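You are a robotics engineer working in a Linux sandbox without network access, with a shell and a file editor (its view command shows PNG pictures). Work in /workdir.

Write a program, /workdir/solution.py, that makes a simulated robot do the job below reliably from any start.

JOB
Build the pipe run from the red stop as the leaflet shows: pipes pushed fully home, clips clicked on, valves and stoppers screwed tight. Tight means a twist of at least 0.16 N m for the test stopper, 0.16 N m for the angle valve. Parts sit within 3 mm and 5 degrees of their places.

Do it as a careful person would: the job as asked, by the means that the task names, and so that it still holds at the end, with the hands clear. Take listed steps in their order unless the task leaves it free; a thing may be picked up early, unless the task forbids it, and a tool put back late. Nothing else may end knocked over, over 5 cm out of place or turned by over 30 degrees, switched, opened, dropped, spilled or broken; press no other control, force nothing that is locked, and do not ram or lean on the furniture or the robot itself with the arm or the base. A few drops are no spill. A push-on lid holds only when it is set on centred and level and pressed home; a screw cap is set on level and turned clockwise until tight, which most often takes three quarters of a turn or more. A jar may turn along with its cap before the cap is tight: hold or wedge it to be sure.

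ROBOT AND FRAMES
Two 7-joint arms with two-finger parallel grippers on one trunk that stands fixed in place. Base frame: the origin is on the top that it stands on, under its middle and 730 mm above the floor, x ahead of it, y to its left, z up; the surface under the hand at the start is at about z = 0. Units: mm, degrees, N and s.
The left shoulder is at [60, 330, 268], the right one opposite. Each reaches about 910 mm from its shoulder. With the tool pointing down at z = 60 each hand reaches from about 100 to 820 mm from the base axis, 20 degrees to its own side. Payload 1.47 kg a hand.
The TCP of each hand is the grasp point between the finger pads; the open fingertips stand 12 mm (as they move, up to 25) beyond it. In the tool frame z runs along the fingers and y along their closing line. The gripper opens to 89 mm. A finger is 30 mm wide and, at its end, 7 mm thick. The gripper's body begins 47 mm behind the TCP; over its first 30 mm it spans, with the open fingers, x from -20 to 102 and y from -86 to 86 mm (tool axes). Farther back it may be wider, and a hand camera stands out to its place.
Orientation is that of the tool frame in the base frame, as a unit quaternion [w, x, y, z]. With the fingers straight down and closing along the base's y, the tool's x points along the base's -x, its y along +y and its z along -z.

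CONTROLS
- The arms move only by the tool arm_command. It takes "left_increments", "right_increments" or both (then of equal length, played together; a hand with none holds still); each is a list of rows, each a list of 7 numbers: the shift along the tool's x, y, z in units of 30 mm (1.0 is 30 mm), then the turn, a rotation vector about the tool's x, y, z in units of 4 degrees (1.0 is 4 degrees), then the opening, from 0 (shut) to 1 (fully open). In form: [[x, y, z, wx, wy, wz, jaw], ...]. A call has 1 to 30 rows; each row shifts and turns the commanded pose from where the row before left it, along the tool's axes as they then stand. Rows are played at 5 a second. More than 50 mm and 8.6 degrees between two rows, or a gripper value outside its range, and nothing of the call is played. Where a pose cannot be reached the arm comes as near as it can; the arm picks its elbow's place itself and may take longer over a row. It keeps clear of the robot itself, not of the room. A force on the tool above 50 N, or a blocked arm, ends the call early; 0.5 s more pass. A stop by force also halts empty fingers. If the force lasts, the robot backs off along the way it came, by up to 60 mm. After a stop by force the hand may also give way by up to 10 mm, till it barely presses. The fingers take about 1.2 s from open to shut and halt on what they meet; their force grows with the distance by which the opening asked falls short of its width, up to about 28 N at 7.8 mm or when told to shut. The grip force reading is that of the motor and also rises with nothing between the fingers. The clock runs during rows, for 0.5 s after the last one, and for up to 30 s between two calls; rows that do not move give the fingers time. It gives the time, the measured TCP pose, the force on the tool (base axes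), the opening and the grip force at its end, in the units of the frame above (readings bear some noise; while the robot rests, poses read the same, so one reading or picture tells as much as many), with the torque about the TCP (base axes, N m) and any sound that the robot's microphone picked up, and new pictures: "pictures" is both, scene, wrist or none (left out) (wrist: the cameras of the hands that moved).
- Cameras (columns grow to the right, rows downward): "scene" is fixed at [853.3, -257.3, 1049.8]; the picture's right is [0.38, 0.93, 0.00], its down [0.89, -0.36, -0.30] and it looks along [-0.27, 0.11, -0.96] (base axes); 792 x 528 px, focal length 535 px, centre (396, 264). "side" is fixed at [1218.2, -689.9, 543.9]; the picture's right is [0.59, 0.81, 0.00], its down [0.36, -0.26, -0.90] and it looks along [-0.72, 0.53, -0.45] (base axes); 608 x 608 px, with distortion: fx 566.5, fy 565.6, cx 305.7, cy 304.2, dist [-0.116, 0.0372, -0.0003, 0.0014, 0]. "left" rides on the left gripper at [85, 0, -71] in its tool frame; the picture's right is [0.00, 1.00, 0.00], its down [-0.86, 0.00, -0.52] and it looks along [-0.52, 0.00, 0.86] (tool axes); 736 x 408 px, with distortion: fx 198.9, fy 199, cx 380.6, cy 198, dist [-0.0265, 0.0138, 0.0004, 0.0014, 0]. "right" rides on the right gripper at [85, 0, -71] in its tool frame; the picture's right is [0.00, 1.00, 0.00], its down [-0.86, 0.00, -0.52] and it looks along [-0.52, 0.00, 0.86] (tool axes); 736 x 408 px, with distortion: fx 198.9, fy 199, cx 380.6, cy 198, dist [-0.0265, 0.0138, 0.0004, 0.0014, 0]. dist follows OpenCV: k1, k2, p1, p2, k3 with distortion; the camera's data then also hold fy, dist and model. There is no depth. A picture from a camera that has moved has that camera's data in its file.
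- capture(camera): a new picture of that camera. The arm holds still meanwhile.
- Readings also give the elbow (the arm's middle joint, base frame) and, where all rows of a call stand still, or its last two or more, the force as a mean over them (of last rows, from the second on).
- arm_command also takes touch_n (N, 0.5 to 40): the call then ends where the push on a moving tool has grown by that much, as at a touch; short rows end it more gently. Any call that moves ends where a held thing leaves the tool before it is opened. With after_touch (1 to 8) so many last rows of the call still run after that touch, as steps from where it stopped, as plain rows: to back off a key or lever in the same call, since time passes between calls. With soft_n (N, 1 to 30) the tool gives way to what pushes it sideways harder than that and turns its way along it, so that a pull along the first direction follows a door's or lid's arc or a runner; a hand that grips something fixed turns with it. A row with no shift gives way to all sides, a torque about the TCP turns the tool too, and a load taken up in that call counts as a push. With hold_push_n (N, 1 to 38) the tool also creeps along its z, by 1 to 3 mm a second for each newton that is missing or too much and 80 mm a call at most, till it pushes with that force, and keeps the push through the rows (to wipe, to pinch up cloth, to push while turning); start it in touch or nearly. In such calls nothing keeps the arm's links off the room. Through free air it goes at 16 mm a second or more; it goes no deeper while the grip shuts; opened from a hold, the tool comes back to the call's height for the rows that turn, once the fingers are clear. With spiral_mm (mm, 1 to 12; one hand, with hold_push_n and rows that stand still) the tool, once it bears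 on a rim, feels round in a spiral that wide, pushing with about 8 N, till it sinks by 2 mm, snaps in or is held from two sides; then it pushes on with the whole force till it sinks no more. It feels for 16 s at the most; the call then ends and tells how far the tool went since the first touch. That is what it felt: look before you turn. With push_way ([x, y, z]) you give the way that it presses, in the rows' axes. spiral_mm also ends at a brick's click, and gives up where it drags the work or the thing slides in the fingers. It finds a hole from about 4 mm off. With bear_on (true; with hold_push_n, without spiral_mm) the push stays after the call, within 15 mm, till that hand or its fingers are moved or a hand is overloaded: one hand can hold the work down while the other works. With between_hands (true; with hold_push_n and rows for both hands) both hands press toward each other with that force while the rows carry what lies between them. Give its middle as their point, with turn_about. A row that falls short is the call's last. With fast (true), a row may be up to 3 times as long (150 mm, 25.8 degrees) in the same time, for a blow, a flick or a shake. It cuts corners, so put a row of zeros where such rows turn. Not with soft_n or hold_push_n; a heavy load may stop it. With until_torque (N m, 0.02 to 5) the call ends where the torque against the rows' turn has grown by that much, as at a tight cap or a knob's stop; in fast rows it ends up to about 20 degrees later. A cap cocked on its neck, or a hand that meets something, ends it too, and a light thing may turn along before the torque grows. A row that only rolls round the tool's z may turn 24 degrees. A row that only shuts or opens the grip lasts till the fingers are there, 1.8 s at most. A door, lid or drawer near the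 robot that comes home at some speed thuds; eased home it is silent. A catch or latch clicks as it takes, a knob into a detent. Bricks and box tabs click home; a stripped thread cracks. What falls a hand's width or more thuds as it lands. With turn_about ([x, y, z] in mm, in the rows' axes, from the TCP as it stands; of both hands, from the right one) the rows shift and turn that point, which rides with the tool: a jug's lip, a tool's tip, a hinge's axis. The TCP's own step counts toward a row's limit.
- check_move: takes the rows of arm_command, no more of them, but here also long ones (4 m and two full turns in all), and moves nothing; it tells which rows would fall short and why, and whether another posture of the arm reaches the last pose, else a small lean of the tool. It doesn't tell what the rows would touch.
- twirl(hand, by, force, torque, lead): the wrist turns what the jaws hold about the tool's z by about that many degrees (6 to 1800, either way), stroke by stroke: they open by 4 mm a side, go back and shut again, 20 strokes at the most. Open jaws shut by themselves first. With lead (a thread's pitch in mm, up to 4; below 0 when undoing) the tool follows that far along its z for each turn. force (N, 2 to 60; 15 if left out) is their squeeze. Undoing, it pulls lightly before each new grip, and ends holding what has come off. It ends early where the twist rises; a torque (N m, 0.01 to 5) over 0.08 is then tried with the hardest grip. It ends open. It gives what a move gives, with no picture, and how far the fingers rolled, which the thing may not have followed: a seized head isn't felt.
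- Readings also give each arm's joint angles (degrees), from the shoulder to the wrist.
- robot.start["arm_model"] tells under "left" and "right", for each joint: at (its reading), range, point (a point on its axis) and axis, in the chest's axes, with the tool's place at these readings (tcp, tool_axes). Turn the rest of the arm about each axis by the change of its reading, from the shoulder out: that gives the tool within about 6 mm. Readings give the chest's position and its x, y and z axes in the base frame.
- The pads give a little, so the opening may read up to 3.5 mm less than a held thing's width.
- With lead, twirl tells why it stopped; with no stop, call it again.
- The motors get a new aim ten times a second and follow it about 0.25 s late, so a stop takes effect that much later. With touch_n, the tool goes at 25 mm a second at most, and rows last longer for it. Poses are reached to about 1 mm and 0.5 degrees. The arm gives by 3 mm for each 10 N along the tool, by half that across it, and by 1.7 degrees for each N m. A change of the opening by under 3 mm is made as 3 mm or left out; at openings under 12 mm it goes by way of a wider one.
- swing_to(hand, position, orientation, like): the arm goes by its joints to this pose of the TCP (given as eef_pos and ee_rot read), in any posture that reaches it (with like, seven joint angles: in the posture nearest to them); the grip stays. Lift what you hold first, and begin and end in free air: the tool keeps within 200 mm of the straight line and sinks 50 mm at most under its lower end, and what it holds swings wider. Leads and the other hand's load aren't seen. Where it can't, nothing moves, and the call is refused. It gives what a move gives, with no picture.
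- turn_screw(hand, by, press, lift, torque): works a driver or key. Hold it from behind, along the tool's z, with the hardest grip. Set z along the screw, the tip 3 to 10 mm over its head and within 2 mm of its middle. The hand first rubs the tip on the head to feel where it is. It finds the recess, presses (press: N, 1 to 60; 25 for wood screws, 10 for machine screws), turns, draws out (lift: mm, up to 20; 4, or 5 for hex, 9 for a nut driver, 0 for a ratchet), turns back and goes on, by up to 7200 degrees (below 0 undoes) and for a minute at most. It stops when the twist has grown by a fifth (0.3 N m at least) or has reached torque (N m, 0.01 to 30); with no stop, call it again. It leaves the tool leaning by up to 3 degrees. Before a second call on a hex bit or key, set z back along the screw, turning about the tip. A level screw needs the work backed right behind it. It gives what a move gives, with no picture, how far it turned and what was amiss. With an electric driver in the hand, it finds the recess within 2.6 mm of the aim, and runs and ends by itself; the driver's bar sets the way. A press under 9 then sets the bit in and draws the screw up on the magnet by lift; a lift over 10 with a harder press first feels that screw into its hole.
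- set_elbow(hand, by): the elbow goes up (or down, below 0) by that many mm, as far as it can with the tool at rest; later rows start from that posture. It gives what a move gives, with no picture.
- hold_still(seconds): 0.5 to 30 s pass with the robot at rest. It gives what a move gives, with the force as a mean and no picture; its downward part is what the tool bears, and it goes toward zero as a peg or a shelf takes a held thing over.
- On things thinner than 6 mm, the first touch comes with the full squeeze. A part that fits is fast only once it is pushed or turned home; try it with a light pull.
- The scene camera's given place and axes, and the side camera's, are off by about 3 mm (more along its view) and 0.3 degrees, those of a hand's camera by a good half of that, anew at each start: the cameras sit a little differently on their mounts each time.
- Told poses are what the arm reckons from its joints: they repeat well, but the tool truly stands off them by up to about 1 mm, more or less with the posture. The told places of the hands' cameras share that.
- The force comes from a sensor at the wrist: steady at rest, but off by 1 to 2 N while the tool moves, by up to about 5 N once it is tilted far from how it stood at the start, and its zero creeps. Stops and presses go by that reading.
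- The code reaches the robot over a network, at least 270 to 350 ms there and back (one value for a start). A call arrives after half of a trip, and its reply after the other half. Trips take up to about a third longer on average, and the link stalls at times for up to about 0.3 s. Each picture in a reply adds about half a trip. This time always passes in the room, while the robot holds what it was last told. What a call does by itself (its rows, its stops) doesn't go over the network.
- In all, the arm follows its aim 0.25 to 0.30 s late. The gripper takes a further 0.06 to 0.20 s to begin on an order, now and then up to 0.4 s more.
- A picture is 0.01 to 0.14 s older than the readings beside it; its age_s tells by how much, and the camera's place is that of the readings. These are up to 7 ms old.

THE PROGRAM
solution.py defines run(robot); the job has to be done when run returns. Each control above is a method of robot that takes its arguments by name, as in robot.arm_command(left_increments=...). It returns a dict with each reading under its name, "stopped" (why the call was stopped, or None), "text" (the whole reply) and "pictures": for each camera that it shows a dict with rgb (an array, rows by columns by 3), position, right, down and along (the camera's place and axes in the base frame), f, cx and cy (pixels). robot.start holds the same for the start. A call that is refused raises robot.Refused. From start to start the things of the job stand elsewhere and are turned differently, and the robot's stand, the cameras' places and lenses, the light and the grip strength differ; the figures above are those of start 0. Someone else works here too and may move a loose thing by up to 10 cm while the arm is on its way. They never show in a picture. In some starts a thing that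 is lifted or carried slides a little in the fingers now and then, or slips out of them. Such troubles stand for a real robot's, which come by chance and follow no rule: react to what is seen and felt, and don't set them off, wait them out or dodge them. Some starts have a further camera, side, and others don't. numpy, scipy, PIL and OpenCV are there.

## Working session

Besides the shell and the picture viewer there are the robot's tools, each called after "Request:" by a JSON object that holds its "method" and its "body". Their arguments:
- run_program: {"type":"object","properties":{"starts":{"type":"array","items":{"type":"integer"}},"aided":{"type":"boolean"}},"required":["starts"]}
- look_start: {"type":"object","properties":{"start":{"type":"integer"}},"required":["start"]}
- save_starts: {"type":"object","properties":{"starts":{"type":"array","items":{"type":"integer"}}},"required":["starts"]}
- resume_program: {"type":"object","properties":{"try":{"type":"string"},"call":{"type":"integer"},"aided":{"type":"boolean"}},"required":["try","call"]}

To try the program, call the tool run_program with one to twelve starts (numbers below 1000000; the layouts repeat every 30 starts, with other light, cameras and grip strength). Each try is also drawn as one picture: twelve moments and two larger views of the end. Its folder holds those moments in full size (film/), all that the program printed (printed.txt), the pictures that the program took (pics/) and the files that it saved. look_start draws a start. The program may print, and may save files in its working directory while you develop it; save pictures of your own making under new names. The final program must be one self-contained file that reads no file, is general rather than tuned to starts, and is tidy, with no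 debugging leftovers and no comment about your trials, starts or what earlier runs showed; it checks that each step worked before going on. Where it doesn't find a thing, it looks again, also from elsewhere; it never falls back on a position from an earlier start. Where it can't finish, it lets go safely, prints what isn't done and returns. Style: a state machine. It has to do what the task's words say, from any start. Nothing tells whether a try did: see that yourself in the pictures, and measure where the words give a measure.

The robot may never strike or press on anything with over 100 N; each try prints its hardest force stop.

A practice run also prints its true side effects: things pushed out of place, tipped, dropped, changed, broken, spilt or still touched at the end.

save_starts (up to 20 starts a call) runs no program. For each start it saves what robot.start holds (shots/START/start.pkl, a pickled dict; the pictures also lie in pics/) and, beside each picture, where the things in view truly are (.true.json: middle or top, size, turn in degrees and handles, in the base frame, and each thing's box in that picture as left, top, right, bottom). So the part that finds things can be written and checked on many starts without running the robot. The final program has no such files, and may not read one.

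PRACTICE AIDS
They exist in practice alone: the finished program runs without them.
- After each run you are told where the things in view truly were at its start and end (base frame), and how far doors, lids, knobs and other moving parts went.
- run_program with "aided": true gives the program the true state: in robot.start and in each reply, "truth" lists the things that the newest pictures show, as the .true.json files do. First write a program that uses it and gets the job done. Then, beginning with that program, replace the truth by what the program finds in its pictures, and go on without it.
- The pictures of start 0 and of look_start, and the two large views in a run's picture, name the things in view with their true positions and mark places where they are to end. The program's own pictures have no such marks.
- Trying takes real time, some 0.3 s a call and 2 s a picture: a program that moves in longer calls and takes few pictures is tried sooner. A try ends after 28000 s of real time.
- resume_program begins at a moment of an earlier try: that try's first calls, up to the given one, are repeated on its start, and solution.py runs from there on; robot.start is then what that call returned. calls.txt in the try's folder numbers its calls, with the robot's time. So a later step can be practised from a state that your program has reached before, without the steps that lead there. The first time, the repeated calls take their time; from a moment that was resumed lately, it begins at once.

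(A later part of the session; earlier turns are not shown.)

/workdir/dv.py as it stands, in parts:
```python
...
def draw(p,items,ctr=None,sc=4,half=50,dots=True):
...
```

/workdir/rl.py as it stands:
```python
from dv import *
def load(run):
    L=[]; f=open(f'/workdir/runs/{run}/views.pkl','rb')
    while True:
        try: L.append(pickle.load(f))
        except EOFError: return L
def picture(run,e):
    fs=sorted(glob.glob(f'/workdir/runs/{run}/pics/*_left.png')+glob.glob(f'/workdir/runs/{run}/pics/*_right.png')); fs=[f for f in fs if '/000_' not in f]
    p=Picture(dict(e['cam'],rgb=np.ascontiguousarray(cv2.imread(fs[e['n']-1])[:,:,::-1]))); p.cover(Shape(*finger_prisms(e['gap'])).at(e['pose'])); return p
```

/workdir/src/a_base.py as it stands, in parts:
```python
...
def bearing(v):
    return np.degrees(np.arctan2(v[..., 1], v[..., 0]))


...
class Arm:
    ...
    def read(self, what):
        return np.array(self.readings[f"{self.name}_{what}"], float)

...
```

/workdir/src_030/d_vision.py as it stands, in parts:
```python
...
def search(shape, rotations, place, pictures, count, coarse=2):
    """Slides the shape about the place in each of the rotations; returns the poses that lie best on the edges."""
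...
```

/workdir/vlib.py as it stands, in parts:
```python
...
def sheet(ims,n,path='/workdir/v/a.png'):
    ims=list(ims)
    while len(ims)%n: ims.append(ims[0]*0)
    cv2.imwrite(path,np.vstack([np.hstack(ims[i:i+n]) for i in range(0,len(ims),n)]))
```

```bash
cd /workdir; for s in 2 3 22 13; do echo "=== $s"; grep -B22 -A3 "did not sink" runs/037_start$s/log.txt | grep -v "^PLAN\|^PICK\|^RECOVER\|^SURVEY\|^FIND" | cut -c1-170; done; echo; sed -n 15,45p runs/037_start3/log.txt | cut -c1-170
```

```text
=== 2
  landed 1.4 [ 0.2 -0.1  0.6] [-0.4  0.2]
  recognise white clip plain 0.89 ev 562  #81 at [ 620. -166.   31.] err [ 0.9 -0.3  0.5] tilt 0/0
  hop clip right cost 1.5 final True width 43 lean 15 -> 15 [-4.  0. 42.] to [ 466. -253.   18.]
  hover plain 0.74 [-0.5  0.  -0.1] leeway 6.0 #82 at [ 619. -166.   30.] err [ 0.4 -0.2  0.5] tilt 0/0
  gap 43.2 [ 0.2 -0.1  0.2] 26.9
CARRY clip 1 @1169/2017
  in hand firm plain 0.86 ev 174 [-0.1  0.   0.1] [-0.1 -0.2 -0.2] #83 at [ 466. -252.   88.] err [-0.1  0.5  0.9] tilt 0/0
  in hand slid plain 0.87 ev 176 [-0.2  0.   0.2] [-0.2 -0.2 -0.4] #83 at [ 466. -253.   88.] err [-0.1  0.4  0.8] tilt 0/0
  target moved [ 0.3  0.6 -0.6]
SET_DOWN clip 1 @1177/2032
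  landed 4.3 [ 0.3 -0.4  0.8] [-0.5  0.4]
  landed 4.2 (0, 1.5) [1.1 0.1 0.8]
  landed 4.2 (0, -1.5) [-3.6 -0.1  1.7]
  landed 4.4 (1.8, 0) [-0.3 -1.2  0.7]
  landed 6.7 (-1.8, 0) [0.  0.9 0.1]
  landed 9.3 (1.8, 2) [ 2.  -0.1 -0.5]
  landed 13.6 (-1.8, -2) [-5.  -1.1  3.6]
  landed 13.5 (1.8, -2) [-0.8 -0.1  0. ]
  landed 13.3 (-1.8, 2) [ 1.  -0.4  0. ]
SETBACK the clip did not sink into its place @1236/2165
CARRY clip 1 @1237/2168
  in hand firm plain 0.49 ev 75 [1.3 0.  1.4] [ 0.  -0.6 -0. ] #84 at [ 619. -167.   86.] err [ 0.4 -1.   2.2] tilt 1/1
=== 3
  verify plain 1.39 [ 0.3 -1.3  0. ] [ 0.2  0.3 -0.9] #72 at [468.  86.  36.] err [ 1.  -0.2  0.4] tilt 0/162
  recognise brass elbow plain 1.05 ev 889  #75 at [387. 287.  35.] err [0.  0.  0.2] tilt 0/0
  hop elbow left cost 2.8 final True width 27 lean 15 -> 15 [ 0.  5. 59.] to [466. 145.  16.]
  hover plain 0.87 [0.5 0.2 0.1] leeway 6.0 #76 at [388. 287.  35.] err [0.6 0.2 0.2] tilt 0/0
  gap 26.8 [ 0.2 -0.2  0. ] 27.9
CARRY elbow 2 @1087/1860
  in hand firm plain 0.99 ev 185 [-0.  -0.2  0.2] [ 0.2 -0.  -1.4] #77 at [466. 162.  93.] err [ 1.3 -0.2  1. ] tilt 1/0
  in hand slid plain 1.05 ev 202 [-0.2 -0.2  0.4] [-0.   0.1 -2.2] #77 at [466. 162.  93.] err [ 1.2 -0.2  0.8] tilt 1/0
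  target moved [ 0.6  0.1 -0.2]
SET_DOWN elbow 2 @1092/1870
  landed 5.1 [ 0.  -0.1  1.3] [0.5 0. ]
  landed 4.6 (0, 1.5) [0.7 0.3 1. ]
  landed 7.8 (0, -1.5) [-0.2 -0.1  1.1]
  landed 7.3 (1.8, 0) [-0.1  0.2  1.3]
  landed 7.2 (-1.8, 0) [ 0.1 -0.4  1. ]
  landed 4.0 (1.8, 2) [0.6 0.  0.9]
  landed 7.3 (-1.8, -2) [-0.2 -0.1  1.5]
  landed 7.1 (1.8, -2) [-0.3  0.3  1.2]
  landed 3.9 (-1.8, 2) [0.4 0.3 0.9]
SETBACK the elbow did not sink into its place @1156/1975
CARRY elbow 2 @1157/1979
  in hand firm plain 0.88 ev 156 [ 0.4  0.1 -0.1] [-0.   1.1 -1. ] #78 at [389. 289.  93.] err [0.7 0.6 1.1] tilt 1/4
=== 22
  parts br??(409 452) br(481 308) wh(624 -14) bl(670 391) bl(649 -146) br(486 515) co(560 161) wh(657 180) wh(674 -45) wh?(523 438) ch(522 424) ch(707 -326) ch?(559 206)
  recognise brass tee plain 0.96 ev 790  #51 at [485. 524.  24.] err [ 0.9 -0.3  0.8] tilt 0/0
  hop tee left cost 3.8 final True width 27 lean 15 -> 15 [ 0.  5. 59.] to [464.  76.  18.]
  hover plain 0.87 [-0.7  0.3 -0. ] leeway 6.0 #52 at [484. 524.  24.] err [ 0.2 -0.   0.8] tilt 0/0
  gap 26.9 [0.2 0.1 0. ] 28.4
CARRY tee 2 @694/1207
  in hand firm plain 0.82 ev 148 [0.5 0.1 0.6] [ 0.2  0.2 -1.3] #53 at [464.  99.  93.] err [ 0.4 -0.1  0.6] tilt 0/0
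  in hand slid plain 0.89 ev 166 [0.4 0.2 1. ] [ 0.1  0.  -2.2] #53 at [464.  99.  92.] err [ 0.2 -0.3  0.2] tilt 0/0
  target moved [ 1.4 -0.2 -1.3]
SET_DOWN tee 2 @700/1218
  landed 5.8 [-0.3  0.1  1.2] [0.4 0.7]
  landed 8.3 (0, 1.5) [-0.3  0.1 -0.1]
  landed 5.6 (0, -1.5) [-0.7  0.1  1. ]
  landed 5.7 (1.8, 0) [-0.1  0.5  1.5]
  landed 5.7 (-1.8, 0) [ 0.8 -0.2  0.8]
  landed 7.9 (1.8, 2) [-0.1  0.1 -0.3]
  landed 9.1 (-1.8, -2) [-0.2  0.1  0.8]
  landed 5.6 (1.8, -2) [-1.   0.3  0.8]
  landed 7.4 (-1.8, 2) [-0.6  0.4 -0.3]
SETBACK the tee did not sink into its place @759/1304
CARRY tee 2 @760/1306
  in hand firm plain 0.82 ev 145 [-0.8  0.3  0.3] [ 0.1 -1.5 -1.5] #54 at [484. 525.  93.] err [ 0.1 -0.1  0.5] tilt 2/4
=== 13
  landed -0.4 [0.  0.5 1.2] [-0.2  0.3]
  recognise brass elbow plain 1.01 ev 958  #80 at [389. 239.  36.] err [-0.2 -0.2  1.4] tilt 0/0
  hop elbow right cost 4.7 final True width 27 lean 15 -> 15 [-0. -5. 59.] to [466. 245.  16.]
  hover plain 0.86 [ 0.2 -0.2 -0. ] leeway 6.0 #81 at [389. 239.  36.] err [ 0.  -0.3  1.4] tilt 0/0
  gap 26.6 [-0.2  0.4  0.3] 28.3
CARRY elbow 2 @1139/2008
  in hand firm plain 0.55 ev 58 [ 0.5 -0.2  0.6] [ 0.7  0.5 -0.7] #82 at [467. 262.  93.] err [-0.   0.7  1.7] tilt 1/1
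  in hand slid plain 0.65 ev 83 [-0.3 -0.1  2. ] [ 1.2  0.8 -1.6] #82 at [467. 262.  91.] err [-0.2  0.7  0.1] tilt 1/1
  target moved [ 0.   1.6 -0.2]
SET_DOWN elbow 2 @1145/2021
  landed 9.1 [ 0.1 -0.2  0.3] [1.1 0.2]
  landed 7.7 (0, 1.5) [ 0.3 -0.1  1.3]
  landed 9.3 (0, -1.5) [-0.2  0.1  1.6]
  landed 5.6 (1.8, 0) [-0.4  0.5  2.2]
  landed 5.6 (-1.8, 0) [0.1 0.  1.5]
  landed 5.6 (1.8, 2) [-0.3 -0.5  1.5]
  landed 6.1 (-1.8, -2) [-0.1  0.   1.6]
  landed 6.1 (1.8, -2) [ 0.  -0.2  1.5]
  landed 5.5 (-1.8, 2) [ 0.  -0.1  1.7]
SETBACK the elbow did not sink into its place @1209/2131
CARRY elbow 2 @1210/2134
  in hand firm plain 0.49 ev 46 [ 0.4 -0.1  0.3] [ 0.5  0.4 -0.3] #83 at [388. 240.  93.] err [ 0.4 -3.1  1. ] tilt 1/11

SET_DOWN elbow 1 @71/97
  landed 0.8 [-0.4  0.6  2. ] [ 0.2 -0.7]
DRIVE elbow 1 @80/108
  pushed to [ 0.2 -0.2 -0.1] [0.  1.3 1.5] (0, 0)
  relaxed [ 0.2 -0.2 -0.1] [-0.1  1.1  1.6] [-0.2 -0.2 -0.2]
VERIFY elbow 1 @98/129
  verify plain 1.01 [ 0.5 -0.4  0.1] [ 0.  -0.1  0.5] #11 at [ 466. -204.   40.] err [1.1 0.3 0.6] tilt 0/0
FIND pipe 1 @107/141
  recognise copper pipe plain 0.99 ev 402  #14 at [ 561. -155.   27.] err [ 1.4 -0.1  0.3] tilt 1/4
  recognise white clip plain 1.09 ev 1006  #14 at [ 595. -167.   21.] err [0.9 0.1 0.6] tilt 89/90
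PLAN pipe 1 @120/157
  hop clip right cost 2.3 final False width 43 lean 0 -> 0 [-22.   0.  14.] to [637. -73.  20.]
PICK pipe 1 @120/157
  hover plain 0.95 [-0.2  0.2 -0. ] leeway 6.0 #15 at [ 595. -167.   21.] err [0.7 0.3 0.5] tilt 90/90
SETBACK the fingers met something on the way down @135/172
RECOVER pipe 1 @135/172
SURVEY pipe 1 @145/182
  parts co(561 -155) wh(594 -166) bl(653 -363) bl(647 119) br(671 -118) br(531 319) br(385 291) co(561 113) co(561 -20) wh(592 198) wh(625 -192) wh(702 -188) wh?(564 -389
FIND pipe 1 @145/184
  recognise copper pipe plain 0.95 ev 381  #18 at [ 561. -155.   27.] err [1.2 0.1 0.4] tilt 1/4
  recognise white clip plain 0.04 ev -209  #18 at [ 594. -168.   20.] err [-33.4  28.2  -0.3] tilt 93/90
  recognise white clip plain 0.93 ev 549  #18 at [ 628. -196.   21.] err [ 0.8 -0.   0.6] tilt 90/90
  recognise white clip plain 0.08 ev -82 tumbled #21 at [ 576. -149.   31.] err [-51.1  47.   11.5] tilt 1/90
PLAN pipe 1 @173/217
  hop pipe left cost 4.6 final True width 15 lean 15 -> 15 [13.  0. 21.] to [ 466. -150.   37.]
PICK pipe 1 @173/217
  hover plain 0.71 [-0.5  0.9 -0. ] leeway 6.0 #22 at [ 561. -154.   27.] err [0.7 1.  0.4] tilt 0/4
  gap 14.8 [ 0.  -0.2  0.4] 28.4
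CARRY pipe 1 @202/241
  in hand firm plain 0.65 ev 36 [ 0.2 -0.   0.1] [ 0.  -0.3  0.1] #23 at [ 466. -128.   80.] err [0.9 1.1 1.1] tilt 0/4
  in hand slid plain 0.70 ev 40 [-0.8 -0.  -1.8] [ 0.  -3.9  0.1] #23 at [ 466. -129.   83.] err [0.9 0.4 3.7] tilt 4/4
```

```bash
cd /workdir; export OMP_NUM_THREADS=1 OPENBLAS_NUM_THREADS=1; cat > /tmp/yaw.py <<'E'
import sys; sys.path.insert(0,'/workdir')
from rl import *
import re
L=load('037_start22'); print([t for t in L[52]['truth'] if 'tee' in t['name']]); print([t['name'] for t in L[52]['truth']])
for f in sorted(glob.glob('runs/03[3-9]_*/log.txt')):
    run=f[5:-8]; 
    try: V=load(run)
    except Exception: continue
    T=open(f).read().split('\n'); hop=None
    for i,l in enumerate(T):
        if l.startswith('  hop'): hop=l.split()
        if l.startswith('  landed') and hop and T[i-1].startswith('SET_DOWN') and hop[6]=='True' and hop[1] in('tee','elbow'):
            j=max(k for k in range(i) if 'in hand firm' in T[k]); n=int(re.search(r'#(\d+)',T[j]).group(1)); e=V[n-1]
            ts=[t for t in e['truth'] if hop[1] in t['name'] and 'leaflet' not in t['name']]
            if not ts: continue
            t=max(ts,key=lambda t:t['centre'][2]); rail=[t for t in e['truth'] if 'rail' in t['name'] or 'board' in t['name']]
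            g=lambda s: re.findall(r'\[([^\]]*)\]',s)[1].split()
            print(run,n,hop[1],'h',l.split()[1],'true yaw %.1f tilt %.1f'%((t['yaw']+45)%90-45,t['tilt']),'firm',g(T[j]),'slid',g(T[j+1]), T[j].split()[4])
E
python /tmp/yaw.py 2>&1 | cut -c1-700
```

```text
[{'name': 'brass tee', 'centre': [466.0, -43.0, 39.0], 'size': [60.0, 44.0, 46.0], 'yaw': -90.0, 'tilt': 0, 'foot_top_z': [16.0, 62.0]}, {'name': 'brass tee', 'centre': [464.0, 99.0, 92.0], 'size': [60.0, 44.0, 46.0], 'yaw': 95.0, 'tilt': 0, 'foot_top_z': [69.0, 115.0]}]
['brass elbow', 'copper pipe', 'brass tee', 'copper pipe', 'brass tee', 'copper pipe', 'brass elbow', 'pipe clip', 'pipe clip', 'pipe clip', 'test stopper', 'angle valve', 'angle valve', 'test stopper', 'mounting rail', 'pipe run job board']
036_start0 8 elbow h 0.4 true yaw 0.0 tilt 0.0 firm ['-0.', '0.', '0.2'] slid ['-0.', '0.4', '0.3'] 1.00
036_start0 24 tee h 0.6 true yaw 0.0 tilt 0.0 firm ['-0.', '0.', '0.'] slid ['-0.1', '-0.', '-0.'] 0.98
036_start13 8 elbow h 0.3 true yaw 0.0 tilt 0.0 firm ['-0.2', '0.', '0.3'] slid ['-0.2', '1.', '0.5'] 1.03
036_start13 24 tee h 0.5 true yaw 0.0 tilt 0.0 firm ['0.', '-0.2', '0.2'] slid ['0.1', '1.1', '0.3'] 0.81
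036_start13 43 tee h 0.4 true yaw 0.0 tilt 0.0 firm ['-0.', '0.', '0.1'] slid ['-0.1', '2.1', '-0.1'] 0.90
036_start13 64 elbow h 0.9 true yaw 0.0 tilt 0.0 firm ['0.1', '0.4', '0.1'] slid ['0.1', '1.3', '0.2'] 0.80
036_start22 8 elbow h 0.4 true yaw 0.0 tilt 0.0 firm ['-0.2', '0.3', '-0.2'] slid ['-0.3', '0.9', '-0.4'] 0.97
036_start22 24 tee h 0.3 true yaw 0.0 tilt 0.0 firm ['0.1', '0.4', '-0.1'] slid ['0.1', '1.', '-0.1'] 1.04
036_start22 43 tee h 0.6 true yaw 1.0 tilt 1.0 firm ['0.1', '-0.', '-0.2'] slid ['0.2', '1.5', '-0.3'] 0.88
036_start22 59 tee h 5.7 true yaw 0.0 tilt 22.0 firm ['-0.', '0.2', '-0.1'] slid ['0.', '0.5', '-0.2'] 1.10
036_start22 64 tee h 0.6 true yaw 0.0 tilt 1.0 firm ['0.4', '0.', '-0.2'] slid ['0.6', '0.6', '-0.3'] 1.00
036_start26 11 elbow h 0.9 true yaw 0.0 tilt 0.0 firm ['-0.4', '-0.', '0.1'] slid ['-0.5', '0.7', '0.3'] 0.98
036_start26 27 tee h 1.0 true yaw 0.0 tilt 0.0 firm ['0.1', '-0.2', '-0.2'] slid ['0.3', '1.3', '-0.3'] 0.97
036_start26 49 tee h 0.9 true yaw 0.0 tilt 2.0 firm ['-0.5', '0.3', '-0.'] slid ['-0.7', '1.1', '-0.'] 0.75
036_start26 77 elbow h 0.6 true yaw 0.0 tilt 0.0 firm ['-0.1', '-0.', '0.'] slid ['-0.2', '-0.2', '-0.'] 1.06
036_start3 11 elbow h 0.4 true yaw 0.0 tilt 0.0 firm ['-0.', '0.', '0.2'] slid ['0.', '0.4', '0.3'] 0.87
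036_start3 30 tee h 0.2 true yaw 0.0 tilt 0.0 firm ['0.1', '0.4', '-0.1'] slid ['0.2', '1.1', '-0.2'] 0.85
036_start3 52 tee h 0.4 true yaw 0.0 tilt 0.0 firm ['0.1', '0.5', '0.'] slid ['0.2', '0.2', '0.1'] 1.10
036_start3 73 elbow h 0.1 true yaw 0.0 tilt 0.0 firm ['0.1', '0.2', '-0.'] slid ['0.1', '1.2', '-0.'] 1.01
036_start5 11 elbow h 0.3 true yaw 0.0 tilt 0.0 firm ['0.2', '0.2', '0.2'] slid ['0.3', '0.9', '0.2'] 1.01
037_start0 11 elbow h -0.0 true yaw 0.0 tilt 0.0 firm ['0.', '-0.2', '0.4'] slid ['0.1', '-0.', '0.6'] 0.99
037_start0 27 tee h 0.6 true yaw 0.0 tilt 0.0 firm ['-0.', '0.3', '0.1'] slid ['-0.', '0.8', '0.1'] 1.07
037_start0 46 tee h -0.0 true yaw 0.0 tilt 0.0 firm ['-0.2', '-0.2', '0.3'] slid ['-0.2', '0.2', '0.3'] 0.99
037_start0 62 elbow h 0.6 true yaw 1.0 tilt 0.0 firm ['0.', '0.4', '-0.3'] slid ['-0.', '0.6', '-0.4'] 1.04
037_start10 11 elbow h 0.2 true yaw 0.0 tilt 0.0 firm ['-0.2', '0.3', '0.3'] slid ['-0.4', '0.5', '0.3'] 0.86
037_start10 27 tee h -0.0 true yaw 0.0 tilt 0.0 firm ['-0.1', '0.', '0.1'] slid ['-0.1', '0.3', '0.1'] 1.04
037_start10 43 tee h 0.5 true yaw 0.0 tilt 0.0 firm ['0.1', '-0.1', '0.1'] slid ['0.1', '0.4', '0.2'] 0.95
037_start10 59 elbow h 0.5 true yaw -1.0 tilt 0.0 firm ['0.', '0.4', '0.1'] slid ['-0.', '1.', '0.2'] 1.04
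037_start13 11 elbow h 0.6 true yaw 0.0 tilt 0.0 firm ['-0.3', '0.', '0.4'] slid ['-0.3', '-0.1', '0.5'] 1.02
037_start13 27 tee h 0.2 true yaw 0.0 tilt 0.0 firm ['-0.', '-0.2', '0.1'] slid ['-0.', '-0.', '0.2'] 0.84
037_start13 46 tee h 0.3 true yaw -1.0 tilt 0.0 firm ['-0.2', '0.4', '0.4'] slid ['-0.3', '0.7', '0.6'] 0.97
037_start13 77 elbow h -0.4 true yaw 7.0 tilt 0.0 firm ['-0.', '-0.2', '0.2'] slid ['-0.', '0.3', '0.3'] 0.94
037_start13 82 elbow h 9.1 true yaw 5.0 tilt 1.0 firm ['0.7', '0.5', '-0.7'] slid ['1.2', '0.8', '-1.6'] 0.55
037_start13 84 elbow h 5.5 true yaw 15.0 tilt 11.0 firm ['0.2', '-0.', '-0.6'] slid ['0.5', '0.7', '-1.3'] 0.85
037_start19 11 elbow h 0.3 true yaw 0.0 tilt 0.0 firm ['-0.1', '0.2', '0.3'] slid ['-0.2', '0.2', '0.5'] 1.01
037_start19 27 tee h 1.3 true yaw 0.0 tilt 0.0 firm ['0.1', '0.1', '0.1'] slid ['0.2', '0.9', '0.1'] 0.92
037_start19 46 tee h 0.4 true yaw 0.0 tilt 0.0 firm ['-0.1', '0.1', '0.1'] slid ['-0.1', '0.8', '0.1'] 0.98
037_start19 62 elbow h 0.6 true yaw 0.0 tilt 0.0 firm ['0.2', '0.1', '-0.1'] slid ['0.3', '-0.2', '-0.2'] 1.02
037_start2 8 elbow h 0.0 true yaw 0.0 tilt 0.0 firm ['-0.3', '-0.', '0.3'] slid ['-0.4', '-0.2', '0.5'] 0.75
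037_start2 24 tee h 0.6 true yaw 0.0 tilt 0.0 firm ['0.1', '0.2', '-0.1'] slid ['0.1', '0.3', '-0.1'] 0.92
037_start2 43 tee h 0.2 true yaw 0.0 tilt 0.0 firm ['-0.', '0.', '0.1'] slid ['-0.', '0.2', '0.1'] 1.01
037_start2 64 elbow h -0.1 true yaw 0.0 tilt 0.0 firm ['-0.1', '-0.', '-0.3'] slid ['-0.1', '0.', '-0.5'] 0.95
037_start22 11 elbow h 0.3 true yaw 0.0 tilt 0.0 firm ['-0.4', '0.1', '0.2'] slid ['-0.6', '0.2', '0.2'] 0.88
037_start22 27 tee h 1.3 true yaw 0.0 tilt 0.0 firm ['0.1', '0.3', '-0.1'] slid ['-0.', '1.1', '-0.1'] 1.04
037_start22 53 tee h 5.8 true yaw 5.0 tilt 0.0 firm ['0.2', '0.2', '-1.3'] slid ['0.1', '0.', '-2.2'] 0.82
037_start22 54 tee h 1.0 true yaw 11.0 tilt 4.0 firm ['0.1', '-1.5', '-1.5'] slid ['-0.1', '-3.5', '-2.2'] 0.82
037_start22 59 tee h 0.6 true yaw 1.0 tilt 0.0 firm ['-0.', '0.', '-0.6'] slid ['0.', '0.5', '-0.9'] 0.93
037_start22 79 elbow h 0.3 true yaw 0.0 tilt 0.0 firm ['-0.', '0.4', '0.2'] slid ['-0.1', '0.9', '0.3'] 0.92
037_start24 12 elbow h 0.3 true yaw 0.0 tilt 0.0 firm ['-0.', '0.1', '0.2'] slid ['0.1', '0.6', '0.3'] 0.99
037_start24 28 tee h -0.3 true yaw 0.0 tilt 0.0 firm ['-0.1', '0.2', '0.2'] slid ['-0.1', '0.8', '0.3'] 1.08
037_start24 47 tee h 0.5 true yaw 0.0 tilt 0.0 firm ['-0.', '0.3', '0.1'] slid ['-0.', '1.', '0.2'] 0.89
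037_start24 71 elbow h 0.3 true yaw 0.0 tilt 0.0 firm ['0.2', '0.', '-0.1'] slid ['0.2', '0.2', '-0.1'] 0.95
037_start26 8 elbow h 0.0 true yaw 0.0 tilt 0.0 firm ['0.', '0.1', '0.1'] slid ['0.1', '0.5', '0.2'] 1.02
037_start26 24 tee h 1.1 true yaw 0.0 tilt 0.0 firm ['0.1', '-0.2', '0.1'] slid ['0.2', '0.1', '0.1'] 1.03
037_start26 48 tee h 0.6 true yaw 0.0 tilt 1.0 firm ['-0.1', '0.2', '-0.2'] slid ['-0.2', '0.', '-0.3'] 0.76
037_start26 67 elbow h 1.0 true yaw 0.0 tilt 0.0 firm ['-0.1', '-0.2', '-0.'] slid ['-0.1', '0.', '-0.'] 1.06
037_start3 8 elbow h 0.8 true yaw 0.0 tilt 0.0 firm ['0.', '-0.1', '0.4'] slid ['0.1', '0.2', '0.6'] 0.87
037_start3 31 tee h -0.1 true yaw 0.0 tilt 0.0 firm ['0.3', '0.3', '-0.3'] slid ['0.5', '0.5', '-0.4'] 0.83
037_start3 50 tee h 0.3 true yaw -1.0 tilt 0.0 firm ['0.', '0.1', '0.1'] slid ['0.', '0.6', '0.2'] 1.14
037_start3 77 elbow h 5.1 true yaw 4.0 tilt 0.0 firm ['0.2', '-0.', '-1.4'] slid ['-0.', '0.1', '-2.2'] 0.99
037_start3 78 elbow h 1.0 true yaw -45.0 tilt 4.0 firm ['-0.', '1.1', '-1.'] slid ['-0.1', '3.4', '-1.6'] 0.88
037_start3 83 elbow h 0.6 true yaw 0.0 tilt 0.0 firm ['0.', '-0.2', '-0.3'] slid ['-0.', '0.4', '-0.4'] 1.05
037_start5 8 elbow h 0.6 true yaw 0.0 tilt 0.0 firm ['0.2', '0.2', '0.'] slid ['0.3', '0.9', '0.1'] 0.95
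037_start5 24 tee h 0.2 true yaw 0.0 tilt 0.0 firm ['0.', '-0.1', '-0.'] slid ['0.', '0.7', '-0.1'] 0.97
037_start5 43 tee h 0.2 true yaw 0.0 tilt 0.0 firm ['0.2', '0.1', '-0.1'] slid ['0.2', '0.', '-0.1'] 0.87
037_start5 59 elbow h 0.8 true yaw 1.0 tilt 0.0 firm ['0.2', '0.1', '-0.1'] slid ['0.2', '-0.5', '-0.'] 0.96
```

```bash
cd /workdir; export OMP_NUM_THREADS=1 OPENBLAS_NUM_THREADS=1; cat > /tmp/yaw2.py <<'E'
import sys; sys.path.insert(0,'/workdir')
from rl import *
for run,n,name in (('037_start22',53,'tee'),('037_start3',77,'elbow'),('037_start13',82,'elbow'),('037_start13',77,'elbow'),('037_start3',83,'elbow'),('037_start0',62,'elbow'),('037_start22',59,'tee')):
    V=load(run); print(run,n)
    for e in V[n-3:n]:
        ts=[t for t in e['truth'] if name in t['name']]
        t=min(ts,key=lambda t:np.linalg.norm((np.array(t['centre'])-e['pose'][:3,3])[:2]))
        print('   ',e['t'],e['hand'],e['pose'][:3,3],'tool y bearing %.1f'%bearing(e['pose'][:3,1]),'true',t['centre'],t['yaw'],t['tilt'],'diff %.1f'%((t['yaw']-bearing(e['pose'][:3,1])+45)%90-45))
E
python /tmp/yaw2.py
```

```text
037_start22 53
    677.5 left [389.9 549.7  87.7] tool y bearing -66.5 true [484.0, 524.0, 23.0] 6.0 0 diff -17.5
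    684.3 left [485.3 518.6  98.4] tool y bearing -174.0 true [484.0, 524.0, 23.0] 6.0 0 diff 0.0
    700.2 left [469.4  98.8 128.9] tool y bearing -90.4 true [464.0, 99.0, 92.0] 95.0 0 diff 5.4
037_start3 77
    1063.0 right [284.3 289.5  88. ] tool y bearing -48.1 true [387.0, 287.0, 35.0] -49.0 0 diff -0.9
    1077.0 left [387.1 295.1  98. ] tool y bearing -49.4 true [387.0, 287.0, 35.0] -49.0 0 diff 0.4
    1091.6 left [471.  167.5 128.5] tool y bearing -90.3 true [465.0, 162.0, 92.0] -86.0 0 diff 4.3
037_start13 82
    1112.8 left [491.3 241.2  87.5] tool y bearing 134.6 true [389.0, 239.0, 35.0] 8.0 0 diff -36.6
    1129.2 right [383.3 233.   99.6] tool y bearing 7.3 true [389.0, 239.0, 35.0] 8.0 0 diff 0.7
    1145.1 right [460.9 267.4 129.7] tool y bearing -90.1 true [467.0, 261.0, 91.0] -85.0 1 diff 5.1
037_start13 77
    1044.6 left [457.5 340.   87.7] tool y bearing -98.6 true [390.0, 240.0, 35.0] 8.0 0 diff 16.6
    1060.3 right [384.6 233.2  99.4] tool y bearing -172.2 true [390.0, 240.0, 35.0] 8.0 0 diff 0.2
    1076.3 right [384.4 232.6 128.5] tool y bearing -172.2 true [390.0, 239.0, 92.0] 7.0 0 diff -0.8
037_start3 83
    1196.2 right [285. 291.  88.] tool y bearing -47.8 true [387.0, 288.0, 35.0] -45.0 0 diff 2.8
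    1211.8 left [386.6 296.5  98.9] tool y bearing -45.2 true [387.0, 288.0, 35.0] -45.0 0 diff 0.2
    1226.3 left [471.6 167.8 129. ] tool y bearing -90.2 true [464.0, 162.0, 92.0] -90.0 0 diff 0.2
037_start0 62
    829.0 left [517.1 167.7  87.9] tool y bearing 143.3 true [417.0, 149.0, 35.0] 90.0 0 diff 36.7
    846.5 right [411.3 142.7  99.4] tool y bearing 89.6 true [417.0, 149.0, 35.0] 90.0 0 diff 0.4
    864.4 right [470.5  68.6 128.3] tool y bearing -89.8 true [465.0, 62.0, 92.0] -89.0 0 diff 0.8
037_start22 59
    793.9 left [384.4 556.3  87.9] tool y bearing -65.3 true [482.0, 524.0, 23.0] 10.0 0 diff -14.7
    800.8 left [482.2 523.3  95.3] tool y bearing 10.4 true [482.0, 524.0, 23.0] 10.0 0 diff -0.4
    816.9 left [465.9  98.7 130.3] tool y bearing -90.0 true [465.0, 99.0, 92.0] -89.0 0 diff 1.0
```

```bash
cd /workdir; export OMP_NUM_THREADS=1 OPENBLAS_NUM_THREADS=1; sed -n 255,287p runs/037_start26/log.txt | cut -c1-170; sed -n 360,375p runs/037_start2/log.txt | cut -c1-170; tail -8 runs/037_start2/trace.txt | cut -c1-170; cat > /tmp/v.py <<'E'
import sys; sys.path.insert(0,'/workdir')
from rl import *
run='037_start26'; V=load(run)
print([t for t in V[-1]['truth'] if 'valve' in t['name'] or 'board' in t['name']])
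ims=[draw(picture(run,e),[],ctr=(421,488,20),sc=4,half=60) for e in V[-3:]]
sheet(ims)
E
python /tmp/v.py
```

```text
  twirl fingers rolled: 1020.0 | strokes: 7 [465.1   6.2 122.7]
  twirl fingers rolled: 41.0 | strokes: 2 | stopped: the twist at the wrist rose to the torque asked for [465.5   6.4 122.2]
  creep 0.4
VERIFY valve on tee 1 @1709/2865
  measure tee [-69.7  -0.2  16.5] #112 at [466.   7.  40.] err [0.1 0.5 1. ] tilt 0/0
  verify plain 1.03 [-0.2  0.2  0.1] [  0.1  -0.  178.4] #112 at [466.   4.  84.] err [-0.1 -0.3  1. ] tilt 0/0
FIND valve on tee 2 @1720/2880
  recognise chrome valve plain 1.18 ev 362 tumbled #115 at [421. 487.  20.] err [ 0.5 -0.3  0.9] tilt 106/106
PLAN valve on tee 2 @1743/2909
SETBACK no grasp was found @1743/2909
RECOVER valve on tee 2 @1743/2909
SURVEY valve on tee 2 @1758/2920
  parts ch(421 486) bl(517 396) bl(568 -298) wh?(431 499)
FIND valve on tee 2 @1758/2923
  recognise chrome valve plain 1.24 ev 411  #118 at [422. 487.  20.] err [ 0.5 -0.2  0.7] tilt 105/106
PLAN valve on tee 2 @1773/2938
SETBACK no grasp was found @1773/2938
RECOVER valve on tee 2 @1773/2938
SURVEY valve on tee 2 @1784/2947
  parts ch(421 486) bl(517 396) bl(569 -297) wh?(431 500)
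FIND valve on tee 2 @1784/2949
  recognise chrome valve plain 1.25 ev 418  #121 at [421. 487.  20.] err [ 0.5 -0.3  1.3] tilt 105/106
PLAN valve on tee 2 @1799/2964
SETBACK no grasp was found @1799/2964
RECOVER valve on tee 2 @1799/2964
SURVEY valve on tee 2 @1809/2973
  parts ch(421 486) bl(517 396) bl(569 -298) wh?(431 500)
FIND valve on tee 2 @1809/2975
  recognise chrome valve plain 1.28 ev 446  #124 at [421. 487.  20.] err [0.1 0.4 0.7] tilt 105/106
PLAN valve on tee 2 @1824/2989
SETBACK no grasp was found @1824/2989
RECOVER valve on tee 2 @1824/2989
PICK clip 3 @1890/2957
  hover plain 1.10 [-0.2  0.8  0. ] leeway 6.0 #140 at [529. 139.  21.] err [-0.3  1.3  0.8] tilt 90/90
  gap 42.7 [-0.4 -0.1  0.2] 27.9
CARRY clip 3 @1913/2981
SETBACK it found no way there; nothing moved @1915/2984
RECOVER clip 3 @1915/2984
CARRY clip 3 @1916/2986
  in hand firm plain 0.84 ev 156 [-0.1 -0.2  0. ] [-0.2 -0.1 -0.2] #141 at [529. 140.  77.] err [0.3 0.6 0.4] tilt 90/90
  in hand slid plain 0.89 ev 197 [ 0.3 -0.3  0.1] [-0.3 -3.4 -0.3] #141 at [529. 140.  77.] err [0.2 0.9 0.1] tilt 87/90
  target moved [-0.   0.2 -0. ]
SET_DOWN clip 3 @1919/2992
  ! left stopped in row 1 (left hand): the held thing left the tool; the commanded pose is now the measured one @1922
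SETBACK stopped in row 1 (left hand): the held thing left the tool; the commanded pose is now the measured one @1922/2995
1910.6 l arm_c 6 {'touch_n': 3.5} [516.  155.1  41.5] F [-0.3 -0.1 -0.1] M [-0.23 -0.12 -0.09] gap 54.7 J [  39   18  -22  138  118   32 -142] 
1912.9 l arm_c 1  [516.  155.   41.7] F [-0.4 -0.1  0.2] M [-0.23 -0.12 -0.08] gap 42.7 J [  39   18  -22  138  118   32 -142] 
1914.6 l arm_c 3  [515.4 155.1 114.5] F [-0.3  0.1 -0.3] M [-0.27 -0.12 -0.11] gap 42.7 J [  39    4  -22  141  102   24 -127] 
1916.2 l arm_c 1  [515.5 155.4 114.2] F [-0.2  0.  -0.5] M [-0.26 -0.12 -0.11] gap 42.7 J [  39    4  -22  141  102   24 -127] 
1917.6 l swing 0  [516.1 155.3  98.1] F [ 0.2  0.1 -0.3] M [-0.26 -0.08 -0.14] gap 42.7 J [  39    7  -22  140  106   26 -131] 
1918.9 l arm_c 2  [516.3 155.2  98.2] F [-0.4  0.3 -0.2] M [-0.27 -0.12 -0.12] gap 42.7 J [  39    7  -22  140  106   26 -131] 
1920.8 l arm_c 1  [515.2 155.4  98.1] F [ 0.  -0.2  0.1] M [-0.26 -0.12 -0.1 ] gap 36.0 J [  39    7  -22  140  106   26 -131] 
1921.5 l arm_c 11 {'touch_n': 3.5} [515.2 155.4  98.1] F [ 0.2 -0.2  0. ] M [-0.27 -0.11 -0.12] gap 4.8 J [  39    7  -22  140  106   26 -131] stopped in row 1 (left hand
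[{'name': 'angle valve', 'centre': [466.0, 4.0, 83.0], 'size': [30.0, 37.0, 62.0], 'yaw': -1.0, 'tilt': 0, 'foot_top_z': [52.0, 114.0]}, {'name': 'angle valve', 'centre': [421.0, 487.0, 19.0], 'size': [30.0, 37.0, 62.0], 'yaw': 147.0, 'tilt': 106, 'foot_top_z': [-11.0, 50.0]}, {'name': 'pipe run job board', 'centre': [536.0, 78.0, 14.0], 'size': [800.0, 360.0, 28.0], 'yaw': 90.0, 'tilt': 0, 'foot_top_z': [0.0, 28.0]}]Traceback (most recent call last):
  File "/tmp/v.py", line 6, in <module>
    sheet(ims)
    ~~~~~^^^^^
TypeError: sheet() missing 1 required positional argument: 'n'
```

View /workdir/v/a.png

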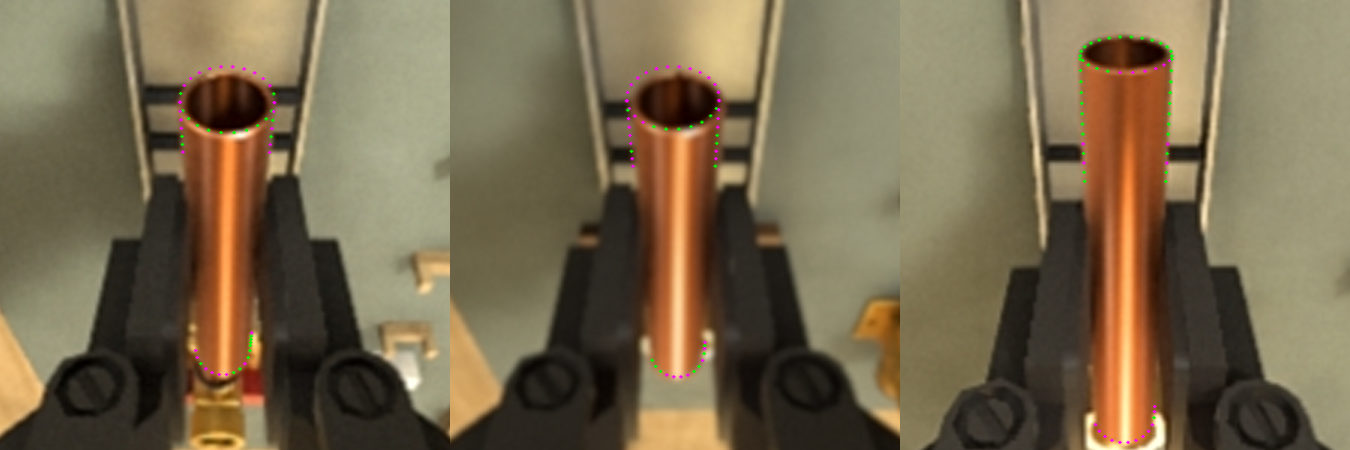

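```bash
cd /workdir; export OMP_NUM_THREADS=1 OPENBLAS_NUM_THREADS=1; sed -i 's/sheet(ims)/sheet(ims,3)/' /tmp/v.py; python /tmp/v.py >/dev/null; python - <<'E'
import pickle
L=pickle.load(open('/workdir/layouts.pkl','rb')); print(type(L), len(L)); e=L[26]; print(type(e)); 
import numpy as np
np.set_printoptions(suppress=True,precision=1,linewidth=200)
print(str(e)[:1500])
E
cat /tmp/s20.py
```

```text
<class 'dict'> 30
<class 'tuple'>
(array([[  0.,  -1.,   0., 535.],
       [  1.,   0.,   0.,  80.],
       [  0.,   0.,   1.,   0.],
       [  0.,   0.,   0.,   1.]]), [('elbow', array([[   1. ,    0.2,    0. ,  376.1],
       [  -0.2,    1. ,    0. , -109.7],
       [   0. ,    0. ,    1. ,   12. ],
       [   0. ,    0. ,    0. ,    1. ]])), ('pipe', array([[  0.,  -1.,   0., 560.],
       [  1.,   0.,   0., -55.],
       [  0.,   0.,   1.,  27.],
       [  0.,   0.,   0.,   1.]])), ('tee', array([[  0.3,  -0.9,   0. , 635. ],
       [  0.9,   0.3,   0. , -14. ],
       [  0. ,   0. ,   1. ,  12. ],
       [  0. ,   0. ,   0. ,   1. ]])), ('pipe', array([[  0.,  -1.,   0., 560.],
       [  1.,   0.,   0.,  80.],
       [  0.,   0.,   1.,  27.],
       [  0.,   0.,   0.,   1.]])), ('tee', array([[ -0.5,  -0.9,   0. , 552. ],
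       [  0.8,  -0.5,   0.3, 491.9],
       [ -0.3,   0.2,   1. ,   8.1],
       [  0. ,   0. ,   0. ,   1. ]])), ('pipe', array([[  0.,  -1.,   0., 560.],
       [  1.,   0.,   0., 215.],
       [  0.,   0.,   1.,  27.],
       [  0.,   0.,   0.,   1.]])), ('elbow', array([[ -0. ,   1. ,   0. , 369.1],
       [ -1. ,  -0. ,   0. , 333. ],
       [  0. ,   0. ,   1. ,  12. ],
       [  0. ,   0. ,   0. ,   1. ]])), ('clip', array([[  0. ,  -1. ,   0.3, 667.5],
       [  0. ,   0.3,   1. , 167.9],
       [ -1. ,   0. ,   0. ,  20. ],
       [  0. ,   0. ,   0. ,   1. ]])), ('clip', array([[ -0. ,   0.6,  -0.8, 705.5],
       [ -0. ,  -0.8,  -0.6, 252.6],
       [ -1. ,   0. ,   0. ,  20.
import sys,time,resource; sys.path.insert(0,'/workdir')
t0=time.time()
from dv import *
R=pickle.load(open('/workdir/layouts.pkl','rb')); K={k.name:k for k in KINDS}; LF=pickle.load(open('/workdir/leaflets.pkl','rb'))
class A(Arm):
    def __init__(s,n,sd): s.name=n; s.shoulder=np.array([60,330.*sd,268]); s.side=sd; s.mirror=np.diag([1,-sd,1,1]); s.hurdle=None
arms=[A('left',1),A('right',-1)]
ST=[(s.kind,s.place,s.entry) for s in leaflet_steps()]
if __name__=='__main__':
  for s in map(int,sys.argv[1:]):
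    Wb,L,Lf=R[s]; Lf=LF.get(s,Lf); L=[[K[n],P,False] for n,P in L]; rail=Wb@RAIL_ON_BENCH; txt=''; t0=time.time(); tm=0
    for a in arms: a.hurdle=Lf@LEAFLET_TOP
    def planner(part,goal,e): return Planner(arms,Terrain(BENCH.at(Wb)+RAIL.at(rail)+RAIL_BED.at(rail)+LEAFLET.at(Lf)+[p for l in L if l is not part for p in l[0].shape.at(l[1])]),Wb,part[0],goal,e*Y,np.zeros)
    for kind,g,e in ST:
        txt+=' '+kind.name[0]+':'; last=None
        for n in range(7):
            c=sorted([l for l in L if l[0] is kind and not l[2]],key=lambda l:(l is not last,l[1][1,3]))[:1]
            for part in c:
                t2=time.time(); pl=planner(part,rail@g,e); h=pl.plan(part[1]); tm=max(tm,time.time()-t2)
                if h: last=part; break
                txt+='x'
            else:
                b=c[0]
                for part in sorted([l for l in L if l is not b and not l[2]],key=lambda l:np.linalg.norm(l[1][:3,3]-b[1][:3,3])):
                    if np.linalg.norm(part[1][:3,3]-b[1][:3,3])>110: h=None; break
                    pl=planner(part,part[1],0); h=pl.aside(part[1],b[1][:3,3])
                    if h: txt+='[clear %s]'%part[0].name; break
            if h is None: txt+='FAIL(%d %d)'%tuple(apply(inv(Wb),b[1][:3,3])[:2]); b[1]=rail@g; b[2]=True; break
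            lw=strain(pl.terrain,h.arm,(part[1]@h.grasp['pose'])[None],h.grasp['width'][None])[1][0]
            txt+=h.arm.name[0].upper()+('%.0f'%h.cost if n==0 else '')+('n' if lw<6 else '')+('<%d>'%h.grasp['width'] if h.grasp['width']!=part[0].grasps['width'][0] else '')
            if kind is PIPE: t=h.target@h.grasp['pose']; txt+='(%d%s)'%(angle_between(t[:3,2],-Z)+.5,'+-'[int(t[1,0]<0)])
            part[1]=h.target
            if h.final: part[1]=rail@g; part[2]=True; break
    print(s,txt,'%.0fs'%(time.time()-t0),flush=True)
```

View /workdir/v/a.png

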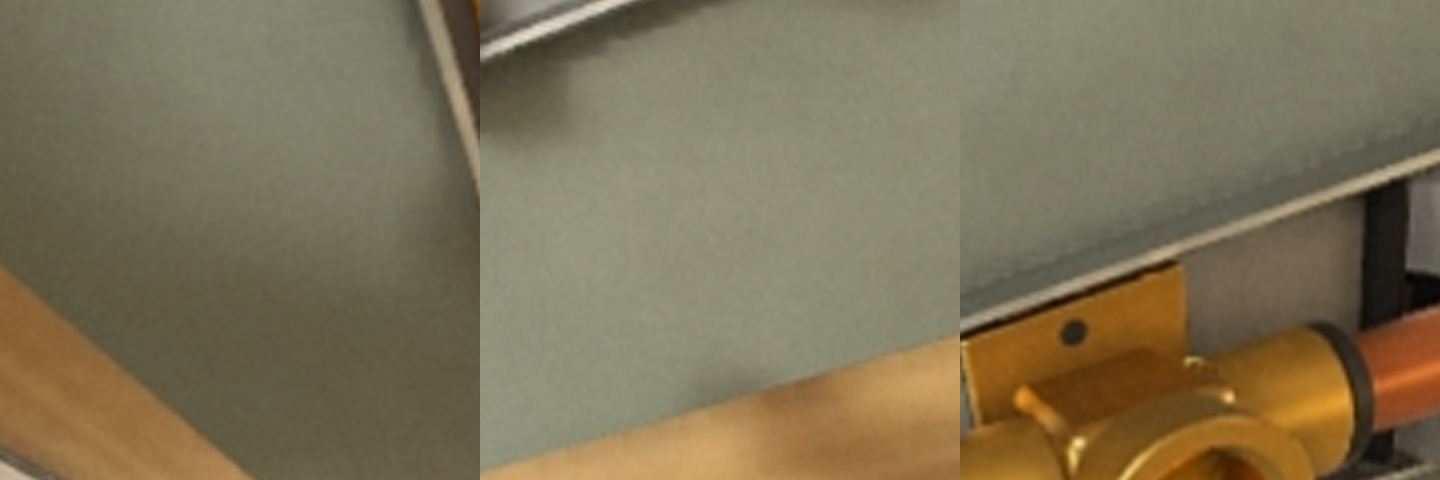

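```bash
cd /workdir; ls runs/037_start26/pics | wc -l; ls runs/037_start26/pics | head -8; ls runs/037_start26/pics | tail -8; ls runs/037_start26/pics | grep -c "left.png\|right.png"
```

```text
264
000_left.json
000_left.png
000_right.json
000_right.png
000_scene.json
000_scene.png
000_side.json
000_side.png
951_left.json
951_left.png
964_left.json
964_left.png
994_left.json
994_left.png
997_left.json
997_left.png
126
```

```bash
cd /workdir; export OMP_NUM_THREADS=1 OPENBLAS_NUM_THREADS=1; sed -i "s|fs=\[f for f in fs if '/000_' not in f\]|fs=sorted([f for f in fs if '/000_' not in f],key=lambda f:int(os.path.basename(f).split('_')[0]))|" rl.py; python /tmp/v.py >/dev/null
```

```text
(no output)
```

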